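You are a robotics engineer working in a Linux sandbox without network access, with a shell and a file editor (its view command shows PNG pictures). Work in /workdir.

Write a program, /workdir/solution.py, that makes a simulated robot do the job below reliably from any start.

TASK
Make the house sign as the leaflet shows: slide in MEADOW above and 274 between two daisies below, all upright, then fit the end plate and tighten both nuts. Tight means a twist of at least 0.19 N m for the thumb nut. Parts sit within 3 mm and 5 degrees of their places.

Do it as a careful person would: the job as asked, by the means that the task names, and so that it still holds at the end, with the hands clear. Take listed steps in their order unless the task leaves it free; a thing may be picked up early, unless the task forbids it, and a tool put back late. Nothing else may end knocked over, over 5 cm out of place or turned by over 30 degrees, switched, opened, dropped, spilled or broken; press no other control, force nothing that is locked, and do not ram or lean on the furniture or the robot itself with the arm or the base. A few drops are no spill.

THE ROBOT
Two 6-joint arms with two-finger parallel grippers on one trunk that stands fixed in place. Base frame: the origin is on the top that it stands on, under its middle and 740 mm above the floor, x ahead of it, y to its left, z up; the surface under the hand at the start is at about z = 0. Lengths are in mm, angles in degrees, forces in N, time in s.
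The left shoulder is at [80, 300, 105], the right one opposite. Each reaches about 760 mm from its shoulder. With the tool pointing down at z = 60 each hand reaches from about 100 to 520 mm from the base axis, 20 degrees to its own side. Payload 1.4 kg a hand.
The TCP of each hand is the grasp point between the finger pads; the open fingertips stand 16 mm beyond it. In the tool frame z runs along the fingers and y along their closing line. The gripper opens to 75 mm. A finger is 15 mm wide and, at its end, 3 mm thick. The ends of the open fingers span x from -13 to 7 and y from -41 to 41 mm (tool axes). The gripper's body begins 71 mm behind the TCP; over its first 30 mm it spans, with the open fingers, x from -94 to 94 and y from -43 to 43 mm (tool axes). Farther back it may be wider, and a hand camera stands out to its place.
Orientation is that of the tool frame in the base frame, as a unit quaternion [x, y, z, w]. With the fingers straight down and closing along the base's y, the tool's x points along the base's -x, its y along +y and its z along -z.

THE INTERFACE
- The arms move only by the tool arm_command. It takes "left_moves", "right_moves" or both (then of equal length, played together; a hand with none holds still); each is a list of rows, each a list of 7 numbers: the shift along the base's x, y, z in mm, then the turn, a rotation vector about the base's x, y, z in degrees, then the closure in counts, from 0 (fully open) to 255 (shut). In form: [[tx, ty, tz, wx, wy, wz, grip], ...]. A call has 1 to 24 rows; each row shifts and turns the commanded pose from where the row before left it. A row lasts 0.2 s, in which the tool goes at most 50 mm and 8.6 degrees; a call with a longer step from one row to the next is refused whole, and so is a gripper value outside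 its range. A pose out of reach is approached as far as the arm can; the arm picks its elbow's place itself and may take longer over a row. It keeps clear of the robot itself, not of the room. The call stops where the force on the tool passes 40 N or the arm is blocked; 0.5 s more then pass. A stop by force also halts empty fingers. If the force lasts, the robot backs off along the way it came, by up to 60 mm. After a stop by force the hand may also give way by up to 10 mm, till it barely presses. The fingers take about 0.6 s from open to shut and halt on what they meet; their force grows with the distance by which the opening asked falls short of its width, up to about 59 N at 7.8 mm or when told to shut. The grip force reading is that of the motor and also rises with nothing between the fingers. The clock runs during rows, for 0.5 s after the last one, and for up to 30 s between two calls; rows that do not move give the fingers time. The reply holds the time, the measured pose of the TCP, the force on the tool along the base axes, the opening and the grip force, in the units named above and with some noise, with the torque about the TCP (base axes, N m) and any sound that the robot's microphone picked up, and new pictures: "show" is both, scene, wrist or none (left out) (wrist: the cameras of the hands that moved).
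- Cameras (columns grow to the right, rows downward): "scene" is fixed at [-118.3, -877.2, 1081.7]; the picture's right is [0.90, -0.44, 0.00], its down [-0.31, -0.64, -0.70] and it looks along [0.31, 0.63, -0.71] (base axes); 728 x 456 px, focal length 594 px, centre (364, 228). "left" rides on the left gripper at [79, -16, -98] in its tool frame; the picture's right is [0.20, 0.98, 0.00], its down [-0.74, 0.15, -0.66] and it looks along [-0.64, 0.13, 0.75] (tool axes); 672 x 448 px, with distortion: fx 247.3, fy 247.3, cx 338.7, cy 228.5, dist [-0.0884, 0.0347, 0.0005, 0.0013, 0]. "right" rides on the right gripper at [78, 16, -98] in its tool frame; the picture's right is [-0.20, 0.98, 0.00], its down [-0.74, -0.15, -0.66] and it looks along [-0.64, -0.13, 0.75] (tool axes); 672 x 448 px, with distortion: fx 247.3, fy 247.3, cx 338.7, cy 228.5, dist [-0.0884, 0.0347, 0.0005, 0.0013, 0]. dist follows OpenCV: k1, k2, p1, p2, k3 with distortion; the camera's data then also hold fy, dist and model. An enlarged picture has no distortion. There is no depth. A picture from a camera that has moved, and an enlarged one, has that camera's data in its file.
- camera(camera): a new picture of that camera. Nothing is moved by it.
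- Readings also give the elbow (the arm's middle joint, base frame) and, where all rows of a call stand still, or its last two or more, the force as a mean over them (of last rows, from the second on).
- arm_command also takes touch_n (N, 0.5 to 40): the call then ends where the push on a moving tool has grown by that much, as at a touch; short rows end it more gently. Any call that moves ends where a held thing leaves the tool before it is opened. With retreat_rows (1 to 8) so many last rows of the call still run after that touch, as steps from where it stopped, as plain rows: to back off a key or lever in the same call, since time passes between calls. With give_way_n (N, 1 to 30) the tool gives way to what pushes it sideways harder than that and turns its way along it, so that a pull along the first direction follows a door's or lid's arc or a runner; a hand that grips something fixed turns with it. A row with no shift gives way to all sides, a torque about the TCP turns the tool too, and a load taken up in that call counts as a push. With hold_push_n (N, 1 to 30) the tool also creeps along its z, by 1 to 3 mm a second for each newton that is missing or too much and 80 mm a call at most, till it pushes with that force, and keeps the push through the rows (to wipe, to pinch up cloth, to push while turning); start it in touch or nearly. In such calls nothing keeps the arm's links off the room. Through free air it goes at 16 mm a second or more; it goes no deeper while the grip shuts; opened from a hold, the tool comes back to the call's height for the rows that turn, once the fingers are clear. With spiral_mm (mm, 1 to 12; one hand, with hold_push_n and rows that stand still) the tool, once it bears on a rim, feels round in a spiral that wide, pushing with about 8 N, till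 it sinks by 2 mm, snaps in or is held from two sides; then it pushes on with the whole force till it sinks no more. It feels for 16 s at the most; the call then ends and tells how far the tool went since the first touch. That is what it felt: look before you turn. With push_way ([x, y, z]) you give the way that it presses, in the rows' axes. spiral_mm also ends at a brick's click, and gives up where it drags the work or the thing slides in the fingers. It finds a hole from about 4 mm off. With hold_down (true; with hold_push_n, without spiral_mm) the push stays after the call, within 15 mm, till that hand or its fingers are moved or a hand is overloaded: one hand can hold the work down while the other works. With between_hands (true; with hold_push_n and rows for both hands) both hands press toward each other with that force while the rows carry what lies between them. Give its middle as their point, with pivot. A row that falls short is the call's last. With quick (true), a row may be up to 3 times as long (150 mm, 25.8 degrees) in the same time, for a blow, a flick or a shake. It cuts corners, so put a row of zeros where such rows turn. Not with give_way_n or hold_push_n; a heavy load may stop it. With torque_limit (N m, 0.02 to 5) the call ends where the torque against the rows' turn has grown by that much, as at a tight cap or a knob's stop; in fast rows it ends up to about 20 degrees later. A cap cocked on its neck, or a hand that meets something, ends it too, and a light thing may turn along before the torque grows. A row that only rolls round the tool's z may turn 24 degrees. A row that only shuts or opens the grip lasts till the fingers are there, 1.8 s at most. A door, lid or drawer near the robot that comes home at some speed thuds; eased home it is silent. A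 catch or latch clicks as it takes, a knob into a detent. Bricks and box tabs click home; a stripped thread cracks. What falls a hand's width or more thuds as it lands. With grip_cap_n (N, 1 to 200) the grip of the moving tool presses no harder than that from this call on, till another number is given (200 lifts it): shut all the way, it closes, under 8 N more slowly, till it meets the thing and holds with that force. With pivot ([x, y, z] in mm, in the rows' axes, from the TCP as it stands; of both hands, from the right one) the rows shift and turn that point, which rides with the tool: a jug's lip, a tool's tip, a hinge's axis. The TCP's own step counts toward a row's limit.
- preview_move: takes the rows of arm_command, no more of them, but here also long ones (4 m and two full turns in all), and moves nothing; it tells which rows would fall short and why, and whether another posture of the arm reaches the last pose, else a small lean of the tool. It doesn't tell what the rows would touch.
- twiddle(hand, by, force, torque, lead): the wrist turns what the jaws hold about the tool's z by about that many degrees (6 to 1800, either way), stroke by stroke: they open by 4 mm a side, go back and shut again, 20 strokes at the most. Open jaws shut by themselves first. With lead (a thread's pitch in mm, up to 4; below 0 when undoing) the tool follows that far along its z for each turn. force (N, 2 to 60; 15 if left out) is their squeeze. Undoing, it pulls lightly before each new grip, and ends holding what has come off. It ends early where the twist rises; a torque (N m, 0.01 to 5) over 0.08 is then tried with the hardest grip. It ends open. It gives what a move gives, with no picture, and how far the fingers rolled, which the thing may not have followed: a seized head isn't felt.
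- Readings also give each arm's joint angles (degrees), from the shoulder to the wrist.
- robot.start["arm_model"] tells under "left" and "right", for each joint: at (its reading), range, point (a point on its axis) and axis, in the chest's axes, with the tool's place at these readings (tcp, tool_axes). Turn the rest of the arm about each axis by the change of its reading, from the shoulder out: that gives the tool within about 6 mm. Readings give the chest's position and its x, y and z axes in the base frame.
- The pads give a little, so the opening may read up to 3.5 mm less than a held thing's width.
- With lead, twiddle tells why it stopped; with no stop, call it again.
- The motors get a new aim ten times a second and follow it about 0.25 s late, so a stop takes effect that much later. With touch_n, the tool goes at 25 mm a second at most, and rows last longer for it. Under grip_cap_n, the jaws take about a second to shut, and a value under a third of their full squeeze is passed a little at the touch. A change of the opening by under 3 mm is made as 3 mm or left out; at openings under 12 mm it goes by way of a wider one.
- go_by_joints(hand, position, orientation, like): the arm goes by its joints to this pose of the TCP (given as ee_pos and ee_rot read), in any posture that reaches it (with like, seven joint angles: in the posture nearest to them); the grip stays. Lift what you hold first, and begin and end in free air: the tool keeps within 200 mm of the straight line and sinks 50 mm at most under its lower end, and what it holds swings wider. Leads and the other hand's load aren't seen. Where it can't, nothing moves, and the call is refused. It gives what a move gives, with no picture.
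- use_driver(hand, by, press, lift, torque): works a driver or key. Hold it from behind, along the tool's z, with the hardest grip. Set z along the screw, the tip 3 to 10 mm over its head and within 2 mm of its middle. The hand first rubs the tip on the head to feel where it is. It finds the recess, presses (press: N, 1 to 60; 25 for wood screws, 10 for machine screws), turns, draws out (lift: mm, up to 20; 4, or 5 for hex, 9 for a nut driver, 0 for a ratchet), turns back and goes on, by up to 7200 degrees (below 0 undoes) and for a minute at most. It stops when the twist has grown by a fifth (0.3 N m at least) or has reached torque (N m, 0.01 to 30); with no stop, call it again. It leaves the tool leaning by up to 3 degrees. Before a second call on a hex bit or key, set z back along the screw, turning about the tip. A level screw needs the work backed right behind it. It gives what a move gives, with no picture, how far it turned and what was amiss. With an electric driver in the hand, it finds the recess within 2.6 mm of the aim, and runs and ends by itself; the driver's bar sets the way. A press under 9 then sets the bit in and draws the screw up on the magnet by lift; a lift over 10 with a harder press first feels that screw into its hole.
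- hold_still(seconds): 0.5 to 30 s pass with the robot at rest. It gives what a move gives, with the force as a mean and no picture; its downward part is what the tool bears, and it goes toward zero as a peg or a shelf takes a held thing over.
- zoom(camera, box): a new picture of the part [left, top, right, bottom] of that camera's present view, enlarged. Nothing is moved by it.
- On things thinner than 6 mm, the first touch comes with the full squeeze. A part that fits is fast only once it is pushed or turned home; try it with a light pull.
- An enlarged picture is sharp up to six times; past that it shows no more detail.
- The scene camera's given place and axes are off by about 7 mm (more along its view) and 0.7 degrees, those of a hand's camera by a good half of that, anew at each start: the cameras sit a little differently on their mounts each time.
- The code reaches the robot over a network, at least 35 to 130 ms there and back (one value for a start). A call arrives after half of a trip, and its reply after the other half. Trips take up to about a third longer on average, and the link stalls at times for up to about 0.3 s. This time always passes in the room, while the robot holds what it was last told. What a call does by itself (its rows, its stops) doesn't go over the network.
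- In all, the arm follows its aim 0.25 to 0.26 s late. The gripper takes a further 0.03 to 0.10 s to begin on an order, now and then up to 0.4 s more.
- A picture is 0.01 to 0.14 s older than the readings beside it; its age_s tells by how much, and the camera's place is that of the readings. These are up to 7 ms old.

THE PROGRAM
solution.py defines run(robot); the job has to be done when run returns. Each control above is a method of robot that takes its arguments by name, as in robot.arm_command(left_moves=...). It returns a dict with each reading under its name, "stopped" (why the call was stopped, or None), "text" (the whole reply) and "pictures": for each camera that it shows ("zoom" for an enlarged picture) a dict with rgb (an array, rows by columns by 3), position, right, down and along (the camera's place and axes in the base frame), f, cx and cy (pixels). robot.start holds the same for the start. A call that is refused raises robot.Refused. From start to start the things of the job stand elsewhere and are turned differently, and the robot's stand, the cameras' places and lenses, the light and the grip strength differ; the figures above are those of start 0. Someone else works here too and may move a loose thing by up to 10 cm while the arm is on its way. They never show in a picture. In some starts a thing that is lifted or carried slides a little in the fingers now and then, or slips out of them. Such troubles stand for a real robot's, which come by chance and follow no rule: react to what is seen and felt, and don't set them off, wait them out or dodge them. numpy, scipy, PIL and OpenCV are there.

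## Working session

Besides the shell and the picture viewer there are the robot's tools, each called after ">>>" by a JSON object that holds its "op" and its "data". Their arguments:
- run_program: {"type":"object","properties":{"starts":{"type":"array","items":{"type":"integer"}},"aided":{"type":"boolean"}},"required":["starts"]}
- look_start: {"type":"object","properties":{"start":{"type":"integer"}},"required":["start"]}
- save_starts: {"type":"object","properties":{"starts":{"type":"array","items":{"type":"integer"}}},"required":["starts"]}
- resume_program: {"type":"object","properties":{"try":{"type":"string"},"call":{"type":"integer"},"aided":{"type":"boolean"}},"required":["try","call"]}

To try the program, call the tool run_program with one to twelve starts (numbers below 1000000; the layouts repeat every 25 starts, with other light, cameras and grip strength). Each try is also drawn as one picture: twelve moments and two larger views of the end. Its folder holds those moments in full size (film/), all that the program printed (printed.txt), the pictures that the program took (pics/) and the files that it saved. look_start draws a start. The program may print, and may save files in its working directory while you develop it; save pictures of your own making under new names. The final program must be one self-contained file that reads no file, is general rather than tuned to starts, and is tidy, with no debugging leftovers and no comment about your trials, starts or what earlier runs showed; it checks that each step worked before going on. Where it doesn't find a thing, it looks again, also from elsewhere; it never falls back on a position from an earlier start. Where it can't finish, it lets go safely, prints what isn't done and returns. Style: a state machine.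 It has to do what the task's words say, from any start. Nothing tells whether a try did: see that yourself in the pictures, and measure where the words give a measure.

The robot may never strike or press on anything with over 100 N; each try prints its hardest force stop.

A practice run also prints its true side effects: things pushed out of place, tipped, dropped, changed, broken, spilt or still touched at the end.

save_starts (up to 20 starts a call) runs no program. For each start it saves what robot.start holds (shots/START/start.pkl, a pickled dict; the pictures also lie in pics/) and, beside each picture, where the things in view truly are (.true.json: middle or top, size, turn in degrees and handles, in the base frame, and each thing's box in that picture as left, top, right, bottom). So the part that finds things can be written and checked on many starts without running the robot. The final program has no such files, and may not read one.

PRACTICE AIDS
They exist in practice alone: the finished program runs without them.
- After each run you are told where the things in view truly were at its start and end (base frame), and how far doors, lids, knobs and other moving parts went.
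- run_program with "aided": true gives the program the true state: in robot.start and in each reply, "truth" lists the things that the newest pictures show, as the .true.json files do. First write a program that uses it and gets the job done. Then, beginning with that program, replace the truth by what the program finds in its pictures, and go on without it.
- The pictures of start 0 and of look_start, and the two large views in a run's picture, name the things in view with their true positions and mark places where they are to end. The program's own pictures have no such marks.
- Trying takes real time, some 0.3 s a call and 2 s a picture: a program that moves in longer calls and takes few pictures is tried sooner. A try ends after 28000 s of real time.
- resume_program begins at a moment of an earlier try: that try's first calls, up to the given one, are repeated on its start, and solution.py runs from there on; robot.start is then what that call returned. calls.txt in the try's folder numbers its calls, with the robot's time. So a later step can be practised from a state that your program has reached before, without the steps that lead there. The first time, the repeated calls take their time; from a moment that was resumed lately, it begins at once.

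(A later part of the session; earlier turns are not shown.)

```bash
cd /workdir && cat src/i_job.py; cat dev/x30.py dev/tail.py
```

```text
# ---------------------------------------------------------------- the job

INWARD_VIEWS = ((-12, 0), (-25, -90), (-50, 0), (-70, 90))
OUTWARD_VIEWS = ((25, 90), (55, 0), (70, -90))
SCENE_BOXES = ([0, 0, 400, 250], [328, 0, 728, 250], [0, 206, 400, 456], [328, 206, 728, 456])
PUSH_TO, FINGER_BACK = 87.0, 4.0
TIGHT = 0.25
PATIENCE = 12


class Job(Worker):
    """The state machine. Each state is a method that returns the next state; a Setback leads to `recover`."""

    def __init__(self, robot):
        super().__init__(robot)
        self.visits, self.trouble = collections.Counter(), None
        self.mark = self.target = None
        self.empty_places, self.turned, self.tight = [], 0, False

    def run(self, state):
        while state:
            self.visits[state.__name__] += 1
            if self.visits[state.__name__] > PATIENCE and state != self.choose:
                state = self.give_up
            try:
                note("--", state.__name__, self.steps and self.step.label)
                state = state()
            except (Setback, self.robot.Refused) as trouble:
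                note("SETBACK", trouble)
                self.trouble, state = trouble, self.recover

    # -- finding

    def survey(self):
        """Calibrate the cameras and the arms, and find all the parts and the room around them."""
        world, parks = self.world, self.planner.parks

        def clear_air(arm, posture):
            return world.room.intrusion(apply(arm.tool(posture), hand_points(OPEN))) < 12
        for arm in world.arms:
            self.go(arm, parks.setdefault(arm, lookout(arm, arm.side * arm.q[0])))
        wide, close = [world.look()], [world.look(box=part) for part in SCENE_BOXES]
        for arm in world.arms:
            whole, parts = self.scan(arm, [lookout(arm, *view) for view in INWARD_VIEWS])
            world.find_mount(arm, whole, parts)
            wide, close = wide + whole, close + parts
        world.take_in_tiles(close)
        world.draw_map(wide + close, ("frame",))
        for arm in world.arms:
            postures = [lookout(arm, *view) for view in OUTWARD_VIEWS]
            azimuths = [azimuth for azimuth in range(-10, 51, 10) if clear_air(arm, lookout(arm, azimuth))]
            parks[arm] = lookout(arm, max(azimuths)) if azimuths else parks[arm]
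            whole, parts = self.scan(arm, list(itertools.takewhile(lambda q: clear_air(arm, q), postures)))
            world.take_in_tiles(parts)
            wide, close = wide + whole, close + parts
        world.draw_map(wide + close, ("frame", "plate", "nut"))
        note("marks", *[f"{m.label}:{len(m.sightings)}" for m in world.marks], [float(parks[a][0]) for a in world.arms])
        return self.choose

    def choose(self):
        """Decide how the present step goes on."""
        if not self.steps:
            return self.finish
        if not self.world.all(self.world.frame_label):
            return self.search
        if self.stage == HELD:
            return self.carry
        if self.stage == LAID:
            return {"plate": self.check_plate, "nut": self.check_nut}.get(self.step.label, self.check_tile)
        plans = [(*self.planner.choose_grip(self.step, mark), mark) for mark in self.world.all(self.step.label)]
        if not plans:
            return self.search
        self.grip, effort, self.mark = min(plans, key=lambda plan: plan[1])
        note("grip", self.grip.arm.name, self.grip.width, self.grip.lean, effort, self.mark.pose[:3, 3])
        if not np.isfinite(effort):
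            self.world.retire(self.mark)
            raise Setback(f"{self.step} is out of reach")
        return self.approach

    def search(self):
        """Look for the frame or the step's thing: first where it was last, then all over the table."""
        world = self.world
        label = self.step.label if world.all(world.frame_label) else world.frame_label
        near = world.last_seen.get(label, np.mean([mark.pose for mark in world.marks] or [shift(300)], 0))
        for arm, tool, place in self.planner.vantages(near[:2, 3]):
            self.travel(arm, tool)
            if any(self.take_in(fit) for fit in world.look_around(arm, label, place)):
                return self.choose
        self.trouble = f"the {label} is not found" if label == world.frame_label else f"{self.step} is not found"
        return self.give_up

    def take_in(self, fit):
        """Note where a thing has been found; False if it is a part of the sign, or has twice been a mistake."""
        if fit.label == self.world.frame_label:
            self.world.record(fit, 20)
            return True
        local = inv(self.world.frame.pose) @ fit.pose
        if self.step.on_track(local):
            self.stage, self.rest = LAID, local
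            return True
        fixed = inside(self.world.frame, fit.pose, 0) and local[0, 3] < -CHANNEL_END
        if (fixed or any(step.label == fit.label and step.on_track(local) for step in self.done)
                or sum(apart(fit.pose, T) < 12 for T in self.empty_places) > 1):
            return False
        self.world.record_close(fit)
        return True

    # -- fetching

    def approach(self):
        """Hover over the thing and see that it is still there."""
        mark, spread = self.mark, ASKEW if isinstance(self.mark, Perch) else NEAR
        self.travel(self.arm, hover(mark.pose) @ self.grip.hold)
        view = self.close_up(mark.pose, 25)
        fits = [fit_known(view, mark.label, mark.pose, spread)]
        if not fits[0] or fits[0].share < 0.9:
            fits += find(view, mark.label, mark.pose[:2, 3], SHAPES[mark.label].half.max() + 20, spread, mark.pose[2, 3])
        note("measure", view, fits)
        fit = min((fit for fit in fits if fit and fit.label == mark.label),
                  key=lambda fit: apart(fit.pose, mark.pose) - 20 * fit.share, default=None)
        if not fit or not mark.matches(fit.pose, 20):
            self.world.retire(mark)
            if fit and self.take_in(fit):
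                return self.choose
            self.empty_places.append(mark.pose)
            raise Blocked(f"{self.step} is not seen where it was")
        self.target = fit.pose if spread is ASKEW else levelled(fit.pose)
        self.target = self.target @ turn(2, yaw_of(mark.pose) - yaw_of(mark.facing(fit.pose)))
        note("at", untwist(inv(mark.pose) @ self.target))
        mark.add(fit)
        self.world.calibrate(1)
        return self.grasp

    def grasp(self):
        grip, arm = self.grip, self.arm
        tool = self.target @ grip.hold
        arm.want_gap(grip.gap)
        arm.settle(shift(z=16) @ tool, within=1.6)
        if self.lower(tool, pace=6) > 4:
            raise Blocked("the fingers met something on the way down")
        arm.set_gap(0)
        note("gap", arm.gap, grip.width)
        if not grip.holds():
            raise Setback(f"the fingers missed {self.step}")
        self.world.retire(self.mark)
        self.stage = HELD
        self.rise(arm)
        return self.carry

    def carry(self):
        """Take the held thing over the frame, or over a place for a new grip."""
        in_frame, self.target = self.planner.choose_place(self.step, self.grip)
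        note("to", in_frame, self.target[:3, 3], yaw_of(self.target))
        self.travel(self.arm, hover(self.world.frame.pose @ self.target if in_frame else self.target) @ self.grip.hold)
        if not self.grip.holds():
            raise Setback(f"{self.step} has slipped")
        if not in_frame:
            return self.put_down
        return {"plate": self.lay_plate, "nut": self.set_nut}.get(self.step.label, self.lay_tile)

    def put_down(self):
        """Put the thing on the table, to take it up with a better grip."""
        grip, measured = self.grip, self.measure_hold()
        if self.lower(shift(z=max(-1, -grip.tips())) @ self.target @ grip.hold, pace=6) > 5.5 and measured:
            self.world.room.bare &= ~footprint(self.target, 40)
            raise Setback("the place on the table is taken")
        self.world.marks.append(Mark(grip.label, self.arm.tool() @ inv(grip.hold)))
        self.release(LOOSE)
        return self.choose

    def take_again(self):
        """The thing lies badly in the frame and has to be taken up once more."""
        self.world.marks.append(Perch(self.step.label, self.seen @ self.rest))
        self.stage = LOOSE
        return self.choose

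    # -- tiles

    def lay_tile(self):
        """Lay the tile between the low rails in front of its channel."""
        self.line_up()
        tool = self.seen @ self.target @ self.grip.hold
        self.arm.settle(shift(z=7) @ tool)
        if self.lower(shift(z=-1.5) @ tool, pace=3) > 7.5:
            raise Setback("something lies in front of the channel")
        self.rest = self.target
        self.release(LAID)
        return self.check_tile

    def check_tile(self):
        """See whether the tile is far enough in its channel, or else lies so that it can be slid in."""
        step, half = self.step, WIDTHS[self.step.label] / 2
        ends = shift((PUSH_TO + FINGER_BACK, self.rest[0, 3] + half + 11), step.laid[1, 3], FLOOR)
        self.inspect(IN_CHANNEL if self.rest[0, 3] - half < CHANNEL_END - 8 else ASKEW, *ends)
        x, y = self.rest[:2, 3]
        if x + half < CHANNEL_END + (0.6 if step.last else -6):
            return self.advance
        askew = tilt_of(self.rest) > 2.8 or abs(y - step.laid[1, 3]) > 3.5 or abs(yaw_of(self.rest)) > 6
        if x - half > CHANNEL_END - 2 and (askew or self.visits["check_tile"] % 3 == 0):
            return self.take_again
        return self.slide_tile

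    def slide_tile(self):
        """Push the tile, and those before it, along the channel with the shut fingertips."""
        arm, y, half = self.arm, self.step.laid[1, 3], WIDTHS[self.step.label] / 2

        def behind(rear, lift=0):
            return self.seen @ shift(rear + FINGER_BACK, y, FLOOR + 1 + lift) @ self.grip.hold
        rear = self.rest[0, 3] + half
        arm.want_gap(0)
        arm.follow(arm.straight(behind(rear + 7, 30)))
        arm.settle(behind(rear + 7, 10), within=1.5)
        if self.lower(behind(rear + 7), pace=5) > 4:
            raise Blocked("the fingers do not get behind the tile")
        end = PUSH_TO - min(3 * (self.visits["slide_tile"] - 1), 6)
        for stop in np.linspace(rear, end, int((rear - end) / 16) + 2)[1:]:
            arm.follow(arm.straight(behind(stop), pace=6), free=False)
            reached = stop + arm.miss(behind(stop))[0] @ self.seen[:3, 0]
            note("push", stop, self.seen[:3, :3].T @ arm.miss(behind(stop))[0], arm.reply[arm.name + "_wrist_force"])
            self.rest = shift(min(rear, reached + 4) - half, y, FLOOR)
            if reached - stop > 12:
                break
        arm.follow(arm.straight(behind(reached + 8, 1), pace=6), free=False)
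        self.rise(arm)
        return self.check_tile

    # -- the end plate

    def lay_plate(self):
        """Lower the end plate over both studs."""
        self.line_up()
        place = self.seen @ self.target
        self.thread_on(shift(z=STUD_TOP - RAIL_TOP) @ place)
        self.lower(shift(z=-2) @ place @ self.grip.hold, pace=3)
        self.rest = self.target
        self.release(LAID, by=14)
        return self.check_plate

    def check_plate(self):
        """See whether the plate lies flat on the rails."""
        self.inspect(ASKEW)
        offset = self.rest[:3, 3] - self.step.laid[:3, 3]
        if tilt_of(self.rest) > 2.5 or length(offset[:2]) > 2.8 or offset[2] > 3:
            return self.take_again
        self.world.close_frame()
        return self.advance

    # -- nuts

    def set_nut(self):
        """Slide the nut onto the tip of its stud."""
        view = self.line_up()
        view = view.without([apply(self.arm.tool() @ inv(self.grip.hold), circle(0, 0, z, 13.5, 12)[:, :3]) for z in (4, 13)])
        foot = self.seen @ shift(z=-STUD_TOP) @ self.target
        stud = fit_stud(view, inv(view.camera) @ foot)
        note("stud", view, [stud], stud and (inv(self.seen) @ stud.pose)[:3, 3])
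        self.thread_on((stud.pose if stud else foot) @ shift(z=STUD_TOP))
        self.rest, self.turned, self.tight = shift(z=-6) @ self.target, 0, False
        self.release(LAID, by=12)
        return self.check_nut

    def check_nut(self):
        """See that the nut sits on its stud, and once it feels tight, that it is down on the plate."""
        self.inspect(ON_STUD)
        offset = self.rest[:3, 3] - self.step.final[:3, 3]
        if length(offset[:2]) > 7:
            return self.take_again
        return self.advance if self.tight and (offset[2] < 3 or self.turned > 2000) else self.turn_nut

    def turn_nut(self):
        """Turn the nut down stroke by stroke, until the twist stops the hand."""
        arm = self.arm
        arc = self.planner.arc(arm, self.seen @ shift(*self.rest[:2, 3]))
        note("arc", len(arc) * ARC_STEP, arm.name)
        if len(arc) < 5:
            raise Blocked("there is no room to turn the nut")
        pressed, back = arm.solve(shift(z=-min(1 + self.visits["turn_nut"], 5)) @ arc), arm.solve(arc)
        at = np.abs(wrap(yaw_of(arc) - yaw_of(arm.tool()))).argmin()
        arm.want_gap(NUT_GAP)
        arm.settle(shift(z=20) @ arc[at], within=1.5)
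        if self.lower(arc[at], pace=6) > 4:
            raise Blocked("the fingers do not get around the nut")
        for _ in range(int(3200 / ARC_STEP / (len(arc) - 1))):
            arm.follow(back[:at + 1:2][::-1], free=False, quick=True)
            arm.set_gap(0)
            if not self.grip.holds():
                raise Setback("the fingers missed the nut")
            note("shut", arm.gap, arm.miss(arc[0])[0], arm.reply[arm.name + "_moment"], arm.reply[arm.name + "_grasp_force"])
            try:
                arm.follow(pressed[::-2][::-1][1:], free=False, quick=True, torque_limit=TIGHT)
            except Blocked as stop:
                note("stop", stop, arm.reply[arm.name + "_moment"], arm.reply[arm.name + "_wrist_force"], arm.gap)
                self.tight = True
            at = np.abs(back - arm.q).max(1).argmin()
            self.turned += at * ARC_STEP
            note("stroke", self.turned, arm.miss(arc[at])[0], arm.reply[arm.name + "_moment"], arm.reply[arm.name + "_wrist_force"], arm.gap)
            if self.tight:
                experiment_tighten(self, arc, at)
                break
            arm.set_gap(NUT_GAP)
        arm.set_gap(NUT_GAP)
        self.rest = self.step.final
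        self.rise(arm)
        return self.check_nut

    # -- going on, and ending

    def advance(self):
        """The step is done."""
        self.done.append(self.steps.pop(0))
        self.stage, self.empty_places, self.tight = LOOSE, [], False
        self.visits.clear()
        return self.choose

    def recover(self):
        """See whether the hand still has its thing, shun a pose that did not work, and back off upward."""
        if self.stage == HELD:
            self.arm.set_gap(0)
            if not self.grip.holds():
                self.lose(self.arm.tool())
                self.aim = None
        if isinstance(self.trouble, Blocked) and self.aim:
            self.planner.shunned.append(self.aim)
        self.aim = None
        for arm in self.world.arms:
            if not len(self.load(arm)) and 5 < arm.gap < OPEN - 2:
                arm.set_gap(min(arm.gap + 10, OPEN))
            self.rise(arm)
        return self.choose if self.world.room else self.survey

    def give_up(self):
        """Put down what is held, and tell what is not done."""
        attempt = contextlib.suppress(Setback, self.robot.Refused)
        if self.stage == HELD:
            self.grip.fits_frame = False
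            with attempt:
                self.rise(self.arm)
                self.carry()
            with attempt:
                tool = self.arm.tool()
                self.lower(shift(z=-apply(tool, self.load(self.arm))[:, 2].min()) @ tool, pace=6)
            with attempt:
                self.release(LOOSE)
        print(f"Stopped, since {self.trouble or 'a step keeps failing'}. Not in place:", ", ".join(map(str, self.steps)))
        return self.finish

    def finish(self):
        """Take both hands clear."""
        for arm, park in self.planner.parks.items():
            with contextlib.suppress(Setback, self.robot.Refused):
                if arm.gap > 5:
                    arm.set_gap(min(arm.gap + 10, OPEN))
                self.rise(arm)
                self.go(arm, park)
        if not self.steps:
            print("The sign is assembled and both nuts are tight.")


def run(robot):
    job = Job(robot)
    job.run(job.survey)
def experiment_tighten(self, arc, at):
    arm=self.arm; M=lambda: arm.reply[arm.name+'_moment']
    axis=arc[0]@shift(z=TIP); axis=shift(*axis[:3,3])
    k=len(arc)//2
    def to(a,**o): arm.follow(arm.solve(np.array([axis@turn(2,-a)@inv(axis)@arc[k]]*4)),free=False,**o)
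    for gap in (NUT_GAP,0):
        arm.set_gap(NUT_GAP)
        at=np.abs(arm.solve(arc)-arm.q).max(1).argmin()
        arm.follow(arm.solve(arc[np.linspace(at,k-1,abs(at-k+1)+2).round().astype(int)]),free=False)
        to(0); arm.set_gap(gap)
        for a in (2,4,6,9,12,16,20,25,30,36):
            to(a); T=arm.tool()
            note('t',gap,a,'lag',wrap(yaw_of(T)-yaw_of(arc[k])+a),M(),arm.reply[arm.name+'_wrist_force'],arm.gap,arm.reply[arm.name+'_grasp_force'],arm.reply['text'][-120:].replace('\n','|') if 'sound' in arm.reply['text'] else '')
    for lim in (.15,.2,.25,.3,.35):
        arm.set_gap(NUT_GAP); to(20); to(0); arm.set_gap(0)
        try:
            arm.follow(arm.solve(axis@turn(2,-np.arange(2,42,2.))@inv(axis)@arc[k]),free=False,torque_limit=lim); note('lim',lim,'no stop',M())
        except Blocked as e: note('lim',lim,e,wrap(yaw_of(arm.tool())-yaw_of(arc[k])),M(),arm.gap)
import sys,os,time; sys.path.insert(0,'/workdir/dev')
from harness import Tap
_log=[None,None,0]
_vinit=View.__init__
def _vi(s,picture,eye): _vinit(s,picture,eye); s.rgb=np.asarray(picture['rgb'])
View.__init__=_vi
def note(*words):
    out=[]
    for i,w in enumerate(words):
        if isinstance(w,View):
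            im=cv2.resize(w.rgb[:,:,::-1],None,fx=1.5,fy=1.5,interpolation=cv2.INTER_CUBIC)
            for f in words[i+1]:
                if f and f.detail:
                    for p,g in zip(w.pixels(apply(f.in_camera,f.detail[0][:,:3])),f.detail[2]): cv2.circle(im,tuple(int(x) for x in ((p+.5)*1.5-.5)*8),7,(0,255,0) if g else (0,0,255),-1,cv2.LINE_AA,3)
            _log[2]+=1; name=f'v{_log[2]:03d}_{words[0]}.jpg'; os.makedirs('dbg',exist_ok=True); cv2.imwrite('dbg/'+name,im); out.append(name[:4])
        elif isinstance(w,list) and all(isinstance(f,Fit) or f is None for f in w): out+=[f'{f.share:.2f}/{f.count}' if f else 'None' for f in w]
        elif isinstance(w,(float,np.floating)): out.append(f'{w:.2f}')
        else: out.append(str(w))
    if words[0]=='--': out.append(f'#{_log[1].count} {time.time()-_t0:.0f}s')
    print(*out,file=_log[0],flush=True)
_t0=time.time()
import pickle,json
class _P(pickle.Pickler):
    def persistent_id(s,o): return 'robot' if o is _log[1] else ('cls',o.__name__) if isinstance(o,type) and globals().get(o.__name__) is o and o.__module__==Job.__module__ else None
class _U(pickle.Unpickler):
    def persistent_load(s,p): return _log[1] if p=='robot' else globals()[p[1]]
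_advance=Job.advance
def _save(self):
    for a in self.world.arms: a.reply={k:v for k,v in a.reply.items() if k!='pictures'}
    with open(f'state_{_log[1].count}.pkl','wb') as f: _P(f).dump(self)
def advance(self):
    r=_advance(self)
    if len(self.steps)<=3 or DEV.get('all'): _save(self)
    return r
Job.advance=advance
_survey=Job.survey
def survey(self):
    r=_survey(self); _save(self); return r
Job.survey=survey
DEV=json.load(open('/workdir/dev/cfg.json'))
def run(robot):
    np.set_printoptions(precision=1,suppress=True,linewidth=160); cv2.setNumThreads(1)
    _log[0]=open('log.txt','w'); _log[1]=robot=robot if type(robot).__name__=='Replay' else Tap(robot)
    if DEV.get('state'):
        job=_U(open('/workdir/runs/'+DEV['state'],'rb')).load(); robot.count=int(DEV['state'].split('_')[-1][:-4])
        experiment(job) if "experiment" in globals() else job.run(job.choose)
    else:
        job=Job(robot); job.run(job.survey)
```

```bash
cd /workdir && grep -n "^stop\|^t \|^lim\|^arc\|SETBACK" runs/022_start18/log.txt | cut -c1-220; echo; grep "^stroke\|^shut" runs/022_start18/log.txt | head -50 | cut -c1-200
```

```text
181:SETBACK the W tile is not seen where it was
313:SETBACK the right arm stopped: a move fell short
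347:SETBACK the daisy tile is not seen where it was
441:arc 247.50 right
462:stop the right arm stopped: stopped in row 3 (right hand): the torque grew by the amount asked; the commanded pose is now the measured one [-0.14, 0.05, -0.2] [0.6, 3.1, 3.0] 21.80
464:t 39.00 2 lag 1.63 [0.02, 0.04, -0.04] [0.8, 0.8, 0.9] 38.90 0.00 
465:t 39.00 4 lag 1.52 [0.02, -0.01, 0.01] [0.4, 1.0, -0.8] 38.90 0.00 
466:t 39.00 6 lag 1.65 [0.01, -0.02, -0.01] [1.8, 1.1, 0.3] 38.90 0.00 
467:t 39.00 9 lag 1.58 [0.06, 0.01, 0.0] [-1.8, -0.3, -0.3] 38.90 0.10 
468:t 39.00 12 lag 1.80 [-0.02, -0.02, -0.01] [1.2, 1.4, 1.5] 38.90 0.00 
469:t 39.00 16 lag 1.78 [0.03, -0.03, 0.02] [-1.4, -0.6, 0.4] 38.90 0.10 
470:t 39.00 20 lag 1.65 [-0.03, 0.01, -0.02] [1.5, 1.1, 0.1] 38.90 0.10 
471:t 39.00 25 lag 1.56 [-0.01, -0.01, -0.02] [1.4, 1.0, 0.6] 38.90 0.00 
472:t 39.00 30 lag 1.88 [-0.04, 0.0, 0.01] [0.2, -0.6, 0.4] 38.90 0.00 
473:t 39.00 36 lag 1.70 [0.02, 0.01, 0.05] [-0.5, 0.0, 0.3] 38.90 0.10 
474:t 0 2 lag 3.50 [-0.01, 0.01, 0.18] [1.0, -0.3, 0.0] 23.30 51.60 
475:t 0 4 lag 4.69 [0.09, 0.1, 0.42] [1.3, -0.6, 0.7] 23.30 52.20 
476:t 0 6 lag 5.13 [0.18, 0.08, 0.41] [-1.3, -0.8, 0.3] 23.30 52.50 
477:t 0 9 lag 5.18 [0.17, 0.02, 0.5] [-0.8, -1.8, -0.2] 23.70 51.80 
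478:t 0 12 lag 4.72 [0.03, 0.06, 0.41] [1.6, 0.8, 0.8] 23.70 52.00 
479:t 0 16 lag 4.18 [0.08, 0.11, 0.32] [3.7, 1.1, 1.3] 23.70 52.50 
480:t 0 20 lag 3.38 [-0.12, -0.09, 0.23] [-1.5, -1.4, -0.6] 23.70 52.40 
481:t 0 25 lag 2.99 [0.15, 0.09, 0.16] [0.0, -1.4, -0.2] 23.70 52.80 
482:t 0 30 lag 1.89 [-0.06, -0.06, -0.02] [-2.9, -1.8, 0.3] 22.90 51.20 
483:t 0 36 lag 1.70 [0.11, 0.02, -0.02] [-0.1, -0.7, 0.2] 22.20 51.80 
484:lim 0.15 the right arm stopped: stopped in row 3 (right hand): the torque grew by the amount asked; the commanded pose is now the measured one 1.78 [-0.15, -0.1, 0.12] 22.90
485:lim 0.20 the right arm stopped: stopped in row 3 (right hand): the torque grew by the amount asked; the commanded pose is now the measured one -0.88 [-0.15, 0.01, 0.13] 22.90
486:lim 0.25 the right arm stopped: stopped in row 3 (right hand): the torque grew by the amount asked; the commanded pose is now the measured one -0.59 [-0.26, -0.04, 0.11] 22.90
487:lim 0.30 the right arm stopped: stopped in row 3 (right hand): the torque grew by the amount asked; the commanded pose is now the measured one -0.67 [0.0, -0.08, 0.11] 22.90
488:lim 0.35 the right arm stopped: stopped in row 3 (right hand): the torque grew by the amount asked; the commanded pose is now the measured one -0.23 [-0.15, -0.06, 0.13] 22.90
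513:arc 240.00 left
534:stop the left arm stopped: stopped in row 9 (left hand): the torque grew by the amount asked; the commanded pose is now the measured one [0.0, -0.08, -0.2] [-1.7, 2.0, 0.1] 22.20
536:t 39.00 2 lag 1.48 [-0.02, 0.02, 0.0] [0.7, 0.2, 0.8] 39.20 0.10 
537:t 39.00 4 lag 1.24 [0.01, 0.04, -0.04] [1.3, -1.6, 0.1] 39.20 0.10 
538:t 39.00 6 lag 1.17 [0.0, 0.05, 0.05] [0.3, 0.6, -0.1] 39.20 0.10 
539:t 39.00 9 lag 1.43 [0.02, 0.0, 0.01] [1.4, -1.3, 0.0] 39.20 0.10 
540:t 39.00 12 lag 1.48 [-0.02, -0.01, 0.01] [-0.7, 0.5, -1.4] 39.20 0.10 
541:t 39.00 16 lag 1.58 [0.04, 0.01, 0.0] [1.0, -1.2, -0.8] 39.20 0.10 
542:t 39.00 20 lag 1.60 [0.02, -0.05, 0.02] [1.3, -1.6, 0.4] 39.20 0.00 
543:t 39.00 25 lag 1.58 [0.01, 0.03, -0.01] [0.7, -1.7, -0.5] 39.20 0.00 
544:t 39.00 30 lag 1.47 [0.0, 0.02, 0.03] [0.3, -2.1, 0.4] 39.20 0.10 
545:t 39.00 36 lag 1.51 [0.02, 0.0, 0.03] [0.8, -2.9, 0.0] 39.20 0.10 
546:t 0 2 lag 2.18 [0.13, -0.15, 0.12] [1.2, -2.3, -0.2] 22.20 52.20 
547:t 0 4 lag 2.89 [0.04, -0.09, 0.24] [0.1, -1.7, -0.2] 22.20 51.80 
548:t 0 6 lag 3.79 [0.04, -0.03, 0.29] [0.0, -0.5, 1.3] 22.20 52.30 
549:t 0 9 lag 4.06 [0.01, -0.03, 0.32] [-0.4, -0.8, -0.1] 22.20 51.80 
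550:t 0 12 lag 4.61 [0.02, -0.06, 0.38] [0.1, -1.5, 0.1] 22.20 52.20 
551:t 0 16 lag 5.07 [0.12, 0.05, 0.49] [-0.3, 0.6, -0.4] 22.60 51.50 
552:t 0 20 lag 5.30 [-0.12, -0.31, 0.46] [-1.8, 0.1, 0.7] 22.60 51.70 
553:t 0 25 lag 6.00 [-0.07, -0.3, 0.61] [-0.6, -1.4, 1.0] 22.60 51.80 
554:t 0 30 lag 5.65 [-0.1, -0.26, 0.57] [-0.9, 0.4, 0.3] 22.90 52.20 
555:t 0 36 lag 4.68 [-0.07, -0.18, 0.44] [-0.7, -2.0, -0.3] 23.70 51.80 
556:lim 0.15 the left arm stopped: stopped in row 3 (left hand): the torque grew by the amount asked; the commanded pose is now the measured one -0.57 [-0.08, 0.12, -0.07] 23.70
557:lim 0.20 the left arm stopped: stopped in row 10 (left hand): the torque grew by the amount asked; the commanded pose is now the measured one -16.57 [-0.1, 0.16, -0.03] 21.80
558:lim 0.25 the left arm stopped: stopped in row 11 (left hand): the torque grew by the amount asked; the commanded pose is now the measured one -17.14 [-0.05, -0.02, -0.02] 21.80
559:lim 0.30 the left arm stopped: stopped in row 11 (left hand): the torque grew by the amount asked; the commanded pose is now the measured one -17.36 [-0.02, 0.14, -0.02] 21.80
560:lim 0.35 the left arm stopped: stopped in row 11 (left hand): the torque grew by the amount asked; the commanded pose is now the measured one -17.60 [-0.04, 0.13, 0.0] 21.80

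shut 22.60 [-0.1 -0.3  0.8] [-0.02, 0.02, -0.01] 51.80
stroke 240.00 [-0.4 -1.1 -0.4] [0.06, -0.25, 0.08] [1.2, 0.0, 1.2] 22.20
shut 23.70 [-0.5 -0.1  1. ] [-0.08, -0.06, -0.04] 52.10
stroke 480.00 [-0.3 -1.5  0.3] [0.13, -0.26, 0.06] [0.7, 0.0, 2.2] 23.30
shut 23.70 [-0.9  0.1  1.3] [-0.05, 0.02, -0.03] 52.00
stroke 720.00 [-0.3 -1.7  0.4] [0.05, -0.33, 0.06] [1.5, 0.1, 0.2] 23.70
shut 22.20 [-0.7 -0.1  0.9] [-0.13, 0.07, 0.0] 51.70
stroke 960.00 [ 0.2 -2.  -0.3] [0.02, -0.28, 0.04] [-1.1, -0.9, 0.2] 21.80
shut 23.70 [ 0.4 -0.1  0.7] [-0.01, 0.0, 0.0] 52.20
stroke 1200.00 [-0.4 -0.3 -0.2] [0.07, -0.13, 0.06] [1.4, 0.6, 1.2] 23.30
shut 23.70 [ 0.4 -0.4  0.4] [-0.05, 0.0, -0.03] 51.60
stroke 1440.00 [-0.6 -0.7 -0.3] [-0.1, 0.36, 0.08] [4.4, 2.1, 1.5] 23.70
shut 22.20 [-0.3  0.3  1.8] [-0.08, 0.0, 0.01] 52.20
stroke 1680.00 [-0.5 -0.8  1. ] [0.08, -0.27, 0.05] [2.2, 1.2, 0.3] 21.80
shut 23.70 [-0.3  0.3  1.1] [-0.2, 0.02, -0.03] 52.00
stroke 1920.00 [-0.2 -1.1  0. ] [-0.07, 0.16, 0.08] [2.8, 1.8, 0.8] 23.30
shut 23.70 [-0.2  0.2  2. ] [-0.15, 0.02, -0.04] 51.70
stroke 2160.00 [-0.2 -1.1  1.1] [0.07, -0.23, 0.14] [2.5, 0.2, 1.6] 23.70
shut 22.20 [-0.4  0.4  1.3] [-0.03, -0.03, 0.07] 52.00
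stroke 2175.00 [-0.5  1.9  1.3] [-0.14, 0.05, -0.2] [0.6, 3.1, 3.0] 21.80
shut 23.70 [-0.6 -0.7  0.6] [0.0, 0.04, -0.03] 52.00
stroke 232.50 [ 0.6 -1.5 -0.1] [0.15, 0.04, 0.05] [-0.4, -0.6, -0.1] 23.70
shut 23.70 [-0.5 -0.4  1.6] [-0.11, -0.08, 0.0] 51.60
stroke 465.00 [ 0.1 -1.   0.9] [-0.02, 0.0, 0.02] [0.7, -3.5, 0.8] 23.70
shut 23.30 [-1.2 -1.5  1.9] [-0.01, 0.0, 0.01] 52.00
stroke 697.50 [ 1.1 -1.2  1. ] [0.0, -0.03, 0.03] [-0.2, 1.3, -0.7] 23.30
shut 22.20 [-1.6 -1.6  0.4] [-0.02, 0.02, 0.01] 51.90
stroke 930.00 [ 1.8 -1.5  0.1] [0.12, 0.12, 0.06] [1.9, -5.0, 1.5] 22.20
shut 22.20 [-1.9 -2.1  0.5] [-0.04, 0.02, 0.01] 52.10
stroke 1162.50 [ 2.5 -1.1 -0.1] [0.05, 0.04, 0.03] [0.3, 1.2, 1.5] 22.20
shut 22.60 [-1.8 -2.3  1.4] [0.03, 0.02, -0.01] 51.60
stroke 1395.00 [ 1.1 -2.1  0.9] [0.31, 0.13, 0.06] [2.3, -3.9, 1.0] 22.20
shut 22.90 [-0.9 -1.3  0.9] [0.03, 0.04, -0.02] 51.60
stroke 1627.50 [ 1.1 -1.4  0.3] [-0.13, 0.02, 0.03] [0.7, -0.3, 0.5] 22.20
shut 22.90 [-1.4 -2.   1.4] [-0.01, 0.03, -0.06] 51.90
stroke 1860.00 [ 2.1 -1.5  0.4] [-0.19, -0.09, 0.01] [1.6, -1.4, 1.0] 22.20
shut 22.90 [-1.  -1.8  0.8] [0.04, 0.05, -0.02] 52.00
stroke 2092.50 [ 1.2 -1.8  0.1] [0.26, 0.14, 0.04] [1.4, -3.9, 1.6] 22.20
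shut 22.90 [-1.5 -2.5  1.3] [0.02, 0.07, -0.05] 52.20
stroke 2212.50 [-0.1  1.5  0.2] [0.0, -0.08, -0.2] [-1.7, 2.0, 0.1] 22.20
```

```bash
cd /workdir && grep -n "^stop\|^t \|^lim\|^arc\|SETBACK" runs/022_start2/log.txt | cut -c1-220; free -m; tail -3 tmp/mem.txt
```

```text
33:SETBACK the left arm stopped: a move fell short
390:SETBACK a thumb nut is not seen in the frame
396:SETBACK a thumb nut is not seen in the frame
431:arc 187.50 right
434:stop the right arm stopped: stopped in row 5 (right hand): the torque grew by the amount asked; the commanded pose is now the measured one [-0.13, -0.09, -0.09] [0.0, 0.6, 0.6] 22.50
436:t 39.00 2 lag 0.68 [0.0, -0.01, 0.01] [-0.2, -0.7, -0.1] 39.30 0.00 
437:t 39.00 4 lag 0.95 [0.01, -0.04, 0.04] [-2.7, -0.6, -0.4] 39.30 0.00 
438:t 39.00 6 lag 0.91 [-0.01, -0.01, 0.03] [0.4, -0.3, 0.3] 39.30 0.10 
439:t 39.00 9 lag 0.88 [-0.01, -0.02, 0.05] [-0.2, 0.3, 0.5] 39.30 0.10 
440:t 39.00 12 lag 0.80 [0.01, 0.01, 0.01] [2.3, 1.6, 1.3] 39.30 0.10 
441:t 39.00 16 lag 1.07 [-0.05, 0.01, 0.02] [-0.5, -0.5, 0.5] 39.30 0.00 
442:t 39.00 20 lag 0.87 [0.02, 0.02, 0.04] [2.2, 1.8, 1.2] 39.30 0.10 
443:t 39.00 25 lag 0.98 [-0.04, 0.0, -0.01] [-0.1, -0.1, 0.3] 39.30 0.20 
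444:t 39.00 30 lag 0.98 [0.01, -0.04, 0.0] [1.5, 1.3, 0.4] 39.30 0.00 
445:t 39.00 36 lag 1.05 [0.03, 0.03, 0.03] [0.8, 0.2, 0.8] 39.30 0.00 
446:t 0 2 lag 0.97 [-0.05, 0.04, 0.03] [2.3, 1.9, 0.8] 23.70 49.90 
447:t 0 4 lag 0.99 [-0.19, 0.06, -0.01] [2.1, 1.6, 2.0] 23.70 50.10 
448:t 0 6 lag 1.14 [-0.07, 0.01, 0.07] [1.4, 0.5, 1.1] 23.70 50.20 
449:t 0 9 lag 1.10 [-0.06, 0.03, 0.05] [1.4, 1.4, 0.5] 23.70 49.60 
450:t 0 12 lag 1.10 [-0.02, -0.06, 0.0] [-1.6, -0.5, 0.6] 23.70 50.00 
451:t 0 16 lag 1.00 [-0.05, 0.04, 0.08] [3.4, 1.7, 1.8] 23.70 50.20 
452:t 0 20 lag 1.11 [-0.24, 0.04, 0.01] [2.5, 1.8, 2.1] 23.70 49.70 
453:t 0 25 lag 1.17 [0.0, -0.03, 0.03] [-0.9, 0.2, -0.7] 23.70 50.40 
454:t 0 30 lag 1.13 [-0.02, -0.04, 0.02] [0.0, 0.0, 0.0] 23.70 50.00 
455:t 0 36 lag 1.02 [0.03, -0.03, 0.04] [0.6, -0.8, -1.0] 23.70 50.00 
456:lim 0.15 no stop [-0.11, -0.05, 0.02]
457:lim 0.20 no stop [0.13, -0.14, 0.04]
458:lim 0.25 no stop [-0.15, 0.08, 0.05]
459:lim 0.30 no stop [0.16, -0.26, 0.07]
460:lim 0.35 no stop [0.08, -0.12, 0.05]
465:arc 187.50 right
469:t 39.00 2 lag 0.10 [0.01, 0.01, 0.0] [0.2, -1.0, 0.1] 39.60 0.00 
470:t 39.00 4 lag 0.14 [-0.03, -0.01, 0.02] [1.7, 1.7, -0.5] 39.60 0.00 
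471:t 39.00 6 lag 0.19 [-0.01, 0.0, -0.04] [1.5, 1.8, 0.4] 39.60 0.00 
472:t 39.00 9 lag 0.23 [-0.1, 0.03, 0.03] [3.5, 3.1, 1.5] 39.60 0.10 
473:t 39.00 12 lag 0.27 [0.0, -0.02, -0.02] [-1.8, -0.8, -0.2] 39.60 0.10 
474:t 39.00 16 lag 0.07 [0.0, -0.01, 0.0] [1.4, 0.7, 0.4] 39.60 0.00 
475:t 39.00 20 lag 0.39 [-0.01, 0.0, 0.0] [-1.8, -1.2, -0.2] 39.60 0.00 
476:t 39.00 25 lag 0.16 [-0.02, -0.01, 0.01] [-0.9, 0.0, 0.1] 39.60 0.00 
477:t 39.00 30 lag 0.21 [0.0, -0.05, 0.03] [0.9, -0.4, 0.4] 39.60 0.00 
478:t 39.00 36 lag 0.36 [0.0, 0.0, 0.0] [2.1, 1.8, 2.1] 39.60 0.50 
479:t 0 2 lag 0.43 [-0.07, 0.03, 0.07] [2.1, 1.3, 0.3] 22.50 49.80 
480:t 0 4 lag 0.68 [0.28, -0.07, 0.03] [1.0, 0.1, 0.1] 22.50 49.90 
481:t 0 6 lag 0.44 [-0.04, 0.06, 0.02] [1.9, 1.8, 0.3] 22.50 50.20 
482:t 0 9 lag 0.52 [-0.05, 0.04, 0.07] [0.6, 0.0, -0.2] 22.50 50.30 
483:t 0 12 lag 0.51 [-0.09, 0.08, 0.08] [-0.1, 0.1, 0.0] 22.50 49.80 
484:t 0 16 lag 0.79 [0.19, -0.06, 0.1] [1.5, 0.7, 1.1] 22.50 50.00 
485:t 0 20 lag 0.55 [0.33, -0.21, 0.03] [-3.4, -1.5, 0.5] 22.50 50.00 
486:t 0 25 lag 0.74 [0.03, 0.03, 0.08] [-0.1, 0.0, 0.2] 22.50 49.80 
487:t 0 30 lag 0.42 [-0.1, 0.14, 0.1] [2.9, 1.4, 0.6] 22.50 50.10 
488:t 0 36 lag 0.67 [-0.01, -0.06, 0.04] [-2.3, -1.7, 0.2] 22.50 49.70 
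489:lim 0.15 the right arm stopped: stopped in row 12 (right hand): the torque grew by the amount asked; the commanded pose is now the measured one -20.10 [-0.09, -0.01, -0.01] 23.10
490:lim 0.20 no stop [0.17, -0.06, 0.05]
491:lim 0.25 no stop [-0.2, 0.08, 0.04]
492:lim 0.30 no stop [-0.06, 0.01, 0.05]
493:lim 0.35 no stop [-0.01, 0.02, 0.05]
498:arc 187.50 right
502:t 39.00 2 lag 0.32 [0.0, -0.01, 0.0] [0.8, 0.3, 1.1] 39.00 0.00 
503:t 39.00 4 lag 0.10 [-0.01, 0.01, 0.04] [-0.7, -0.7, -0.1] 39.00 0.10 
504:t 39.00 6 lag 0.21 [-0.01, 0.0, -0.02] [1.3, 1.0, -0.1] 39.00 0.00 
505:t 39.00 9 lag 0.58 [-0.02, -0.04, -0.01] [-1.1, -0.5, -0.5] 39.00 0.00 
506:t 39.00 12 lag 0.32 [-0.02, 0.01, -0.02] [1.9, 2.0, 0.1] 39.00 0.20 
507:t 39.00 16 lag 0.38 [0.0, -0.02, 0.01] [-1.2, 0.1, -0.1] 39.00 0.00 
508:t 39.00 20 lag 0.23 [-0.05, 0.01, -0.01] [1.3, 1.1, -0.2] 39.00 0.00 
509:t 39.00 25 lag 0.45 [0.01, -0.02, 0.02] [-1.8, -1.6, -0.2] 39.00 0.00 
510:t 39.00 30 lag 0.31 [0.02, 0.02, 0.03] [2.1, 3.3, 2.1] 39.00 0.20 
511:t 39.00 36 lag 0.25 [0.01, -0.01, 0.01] [3.5, 1.8, 0.7] 39.00 0.10 
512:t 0 2 lag 0.40 [-0.01, 0.01, 0.02] [-2.3, -1.4, -0.5] 22.50 50.20 
513:t 0 4 lag 0.67 [-0.01, 0.0, 0.04] [0.4, -0.8, 0.4] 22.50 49.80 
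514:t 0 6 lag 0.57 [0.03, 0.01, 0.05] [-0.1, -0.5, -0.1] 22.50 50.10 
515:t 0 9 lag 0.36 [-0.09, 0.01, 0.05] [2.9, 2.3, 3.3] 22.50 49.90 
516:t 0 12 lag 0.60 [-0.07, 0.05, 0.02] [0.6, -0.2, -0.4] 22.50 49.80 
517:t 0 16 lag 0.57 [0.01, -0.04, 0.01] [-2.4, -2.6, 0.4] 22.50 49.80 
518:t 0 20 lag 0.67 [-0.12, 0.11, 0.06] [2.3, 1.7, 1.0] 22.50 50.10 
519:t 0 25 lag 0.75 [-0.1, 0.09, 0.09] [3.3, 2.6, 1.7] 22.50 49.70 
520:t 0 30 lag 0.58 [-0.07, 0.07, 0.06] [2.1, 0.8, 0.7] 22.20 50.40 
521:t 0 36 lag 0.56 [0.06, -0.03, 0.0] [-0.7, -1.3, -1.5] 22.20 49.50 
522:lim 0.15 no stop [-0.16, 0.14, 0.04]
523:lim 0.20 no stop [0.25, -0.28, 0.05]
524:lim 0.25 no stop [0.02, -0.02, 0.08]
525:lim 0.30 no stop [0.0, 0.06, 0.06]
526:lim 0.35 no stop [-0.1, 0.06, 0.04]
531:arc 187.50 right
535:t 39.00 2 lag 0.38 [-0.03, -0.01, 0.04] [2.0, 1.9, 0.6] 39.30 0.00 
536:t 39.00 4 lag 0.30 [0.03, 0.0, 0.02] [-0.1, 0.1, -0.4] 39.30 0.20 
537:t 39.00 6 lag 0.17 [0.04, -0.01, 0.04] [-0.7, -0.7, -0.9] 39.30 0.10 
538:t 39.00 9 lag 0.38 [-0.01, 0.0, 0.02] [-1.3, -0.3, -0.4] 39.30 0.10 
539:t 39.00 12 lag 0.43 [-0.01, 0.02, -0.01] [0.8, 0.8, -0.5] 39.30 0.10 
540:t 39.00 16 lag 0.51 [-0.02, 0.0, -0.02] [-1.3, -1.3, -0.5] 39.30 0.10 
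541:t 39.00 20 lag 0.19 [0.0, 0.0, 0.02] [0.8, -0.2, -0.1] 39.30 0.10 
542:t 39.00 25 lag 0.55 [-0.01, 0.04, 0.02] [1.0, 1.8, 0.2] 39.30 0.00 
543:t 39.00 30 lag 0.36 [0.0, 0.03, 0.02] [1.2, 1.9, 1.5] 39.30 0.50 
544:t 39.00 36 lag 0.32 [-0.03, 0.04, 0.02] [1.9, 2.4, 1.2] 39.30 0.40 
545:t 0 2 lag 0.30 [0.02, 0.02, 0.03] [-1.3, -0.5, 0.9] 22.20 50.30 
546:t 0 4 lag 0.67 [0.35, -0.02, -0.01] [-3.2, -3.4, -0.8] 22.20 49.40 
547:t 0 6 lag 0.70 [0.01, 0.02, 0.04] [2.7, 1.4, 0.4] 22.20 49.60 
548:t 0 9 lag 0.78 [0.03, 0.07, 0.05] [2.0, 1.5, 1.5] 22.20 49.80 
549:t 0 12 lag 0.65 [-0.03, 0.07, 0.05] [2.1, 1.4, -0.1] 22.20 49.80 
550:t 0 16 lag 0.48 [-0.01, 0.02, 0.06] [-0.1, -0.6, -0.6] 22.20 49.90 
551:t 0 20 lag 0.53 [0.14, 0.02, 0.06] [2.9, 2.0, 1.7] 22.20 50.40 
552:t 0 25 lag 0.62 [0.01, 0.09, 0.04] [1.4, 0.4, 1.5] 22.20 50.00 
553:t 0 30 lag 0.41 [0.23, 0.13, -0.01] [2.8, 0.9, 0.4] 22.20 50.00 
554:t 0 36 lag 0.58 [0.09, 0.0, 0.04] [1.0, 0.9, 0.9] 22.20 50.60 
555:lim 0.15 the right arm stopped: stopped in row 14 (right hand): the torque grew by the amount asked; the commanded pose is now the measured one -25.57 [-0.03, -0.02, 0.02] 23.10
556:lim 0.20 no stop [0.31, -0.17, 0.05]
557:lim 0.25 no stop [-0.12, 0.14, 0.03]
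558:lim 0.30 no stop [-0.08, 0.05, 0.06]
559:lim 0.35 no stop [0.11, -0.21, 0.04]
587:arc 247.50 right
608:stop the right arm stopped: stopped in row 3 (right hand): the torque grew by the amount asked; the commanded pose is now the measured one [-0.1, 0.06, 0.02] [-0.6, 3.0, 1.3] 23.10
610:t 39.00 2 lag 0.35 [0.0, 0.05, 0.01] [-0.4, 0.2, -1.3] 39.00 0.20 
611:t 39.00 4 lag 0.62 [0.0, -0.03, 0.04] [1.2, 0.8, 0.7] 39.00 0.10 
612:t 39.00 6 lag 0.39 [0.01, 0.02, 0.03] [-0.3, 1.2, -0.2] 39.00 0.10 
613:t 39.00 9 lag 0.65 [0.0, -0.02, 0.04] [0.1, 0.9, 0.0] 39.00 0.00 
614:t 39.00 12 lag 0.50 [-0.01, 0.0, 0.02] [0.4, 0.2, 0.1] 39.00 0.00 
615:t 39.00 16 lag 0.40 [0.04, -0.02, 0.0] [0.4, 0.3, 0.9] 39.00 0.00 
616:t 39.00 20 lag 0.58 [-0.02, 0.01, 0.01] [0.5, 0.1, 1.1] 39.00 0.00 
617:t 39.00 25 lag 0.41 [0.03, 0.02, 0.02] [-0.1, -0.3, -1.0] 39.00 0.10 
618:t 39.00 30 lag 0.65 [0.02, 0.01, 0.03] [1.2, -0.5, -0.9] 39.00 0.00 
619:t 39.00 36 lag 0.80 [0.0, 0.03, 0.01] [-0.1, -0.7, -0.7] 39.00 0.00 
620:t 0 2 lag 2.31 [0.05, 0.03, 0.19] [-1.2, -0.8, -0.3] 23.70 50.20 
621:t 0 4 lag 2.36 [-0.09, -0.15, 0.23] [-0.4, -0.7, 0.3] 23.70 50.10 
622:t 0 6 lag 2.28 [0.03, 0.15, 0.22] [2.2, 0.2, -0.4] 23.70 49.90 
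623:t 0 9 lag 1.80 [0.06, 0.18, 0.18] [2.3, 1.4, -0.2] 23.40 49.70 
624:t 0 12 lag 1.41 [-0.05, -0.03, 0.08] [-0.2, -0.4, 0.7] 23.10 49.80 
625:t 0 16 lag 0.70 [0.07, 0.03, -0.03] [1.2, 0.2, -0.9] 22.50 50.40 
626:t 0 20 lag 1.33 [0.03, 0.21, 0.1] [1.7, 0.7, 0.5] 21.90 50.20 
627:t 0 25 lag 3.57 [0.06, 0.01, 0.41] [2.4, -1.0, -1.0] 22.20 50.50 
628:t 0 30 lag 4.73 [0.33, -0.01, 0.52] [0.9, 0.1, 0.5] 22.20 50.20 
629:t 0 36 lag 4.97 [0.23, -0.04, 0.55] [2.0, -0.4, 0.4] 22.20 50.10 
630:lim 0.15 the right arm stopped: stopped in row 3 (right hand): the torque grew by the amount asked; the commanded pose is now the measured one -0.27 [-0.17, -0.12, 0.01] 23.70
631:lim 0.20 the right arm stopped: stopped in row 3 (right hand): the torque grew by the amount asked; the commanded pose is now the measured one -0.54 [-0.16, -0.06, 0.0] 23.70
632:lim 0.25 the right arm stopped: stopped in row 3 (right hand): the torque grew by the amount asked; the commanded pose is now the measured one -0.74 [-0.16, -0.14, 0.01] 23.70
633:lim 0.30 the right arm stopped: stopped in row 3 (right hand): the torque grew by the amount asked; the commanded pose is now the measured one -1.10 [0.1, 0.04, -0.01] 23.70
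634:lim 0.35 the right arm stopped: stopped in row 3 (right hand): the torque grew by the amount asked; the commanded pose is now the measured one -0.62 [-0.07, -0.07, -0.01] 23.70
               total        used        free      shared  buff/cache   available
Mem:            3984         274        3798          13          72        3710
Swap:              0           0           0
273
273
273
```

```bash
cd /workdir && for p in $(ps aux | grep -v grep | grep "sleep" | awk '{print $2}'); do ps -o ppid=,cmd= -p $p; done; grep -c -i "crack" runs/022_start*/tap.txt; grep -h -o -i "sound[^|]*" runs/022_start*/tap.txt | sort | uniq -c | head; tail -60 runs/022_start5/log.txt | cut -c1-200; ls runs/022_start5
```

```text
 4996 sleep 15
runs/022_start0/tap.txt:0
runs/022_start18/tap.txt:0
runs/022_start2/tap.txt:0
runs/022_start5/tap.txt:0
-- grasp E #114 240s
SETBACK the left arm stopped: a move fell short
-- recover E #115 241s
-- choose E #116 241s
grip left 35.00 -15 3.65 [175.5 276.3   0. ]
-- approach E #116 242s
measure v010 1.00/128
at [ 0.5 -1.6 -1.1  0.   0.   0.1]
-- grasp E #119 244s
SETBACK the left arm stopped: a move fell short
-- recover E #120 245s
-- choose E #122 246s
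grip left 55.00 -15 3.78 [175.5 276.4   0. ]
-- approach E #122 246s
SETBACK the left arm stopped: a move fell short
-- recover E #124 247s
-- choose E #124 247s
grip left 35.00 30 4.27 [175.5 276.4   0. ]
-- approach E #124 248s
SETBACK it found no way there; nothing moved
-- recover E #125 248s
-- choose E #125 248s
grip left 35.00 30 4.27 [175.5 276.4   0. ]
-- approach E #125 249s
SETBACK it found no way there; nothing moved
-- recover E #126 249s
-- choose E #126 249s
grip left 35.00 30 4.27 [175.5 276.4   0. ]
-- approach E #126 249s
SETBACK it found no way there; nothing moved
-- recover E #127 249s
-- choose E #127 249s
grip left 35.00 30 4.27 [175.5 276.4   0. ]
-- approach E #127 250s
SETBACK it found no way there; nothing moved
-- recover E #128 250s
-- choose E #128 250s
grip left 35.00 30 4.27 [175.5 276.4   0. ]
-- approach E #128 250s
SETBACK it found no way there; nothing moved
-- recover E #129 251s
-- choose E #129 251s
grip left 35.00 30 4.27 [175.5 276.4   0. ]
-- approach E #129 251s
SETBACK it found no way there; nothing moved
-- recover E #130 251s
-- choose E #130 251s
grip left 35.00 30 4.27 [175.5 276.4   0. ]
-- approach E #130 252s
SETBACK it found no way there; nothing moved
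-- recover E #131 252s
-- choose E #131 252s
grip left 35.00 30 4.27 [175.5 276.4   0. ]
-- approach E #131 252s
SETBACK it found no way there; nothing moved
-- recover E #132 252s
-- choose E #132 252s
grip left 35.00 30 4.27 [175.5 276.4   0. ]
-- give_up E #132 253s
-- finish E #132 253s
calls.txt
dbg
film
film.png
log.txt
pics
printed.txt
solution.py
state_70.pkl
tap.pkl
tap.txt
```

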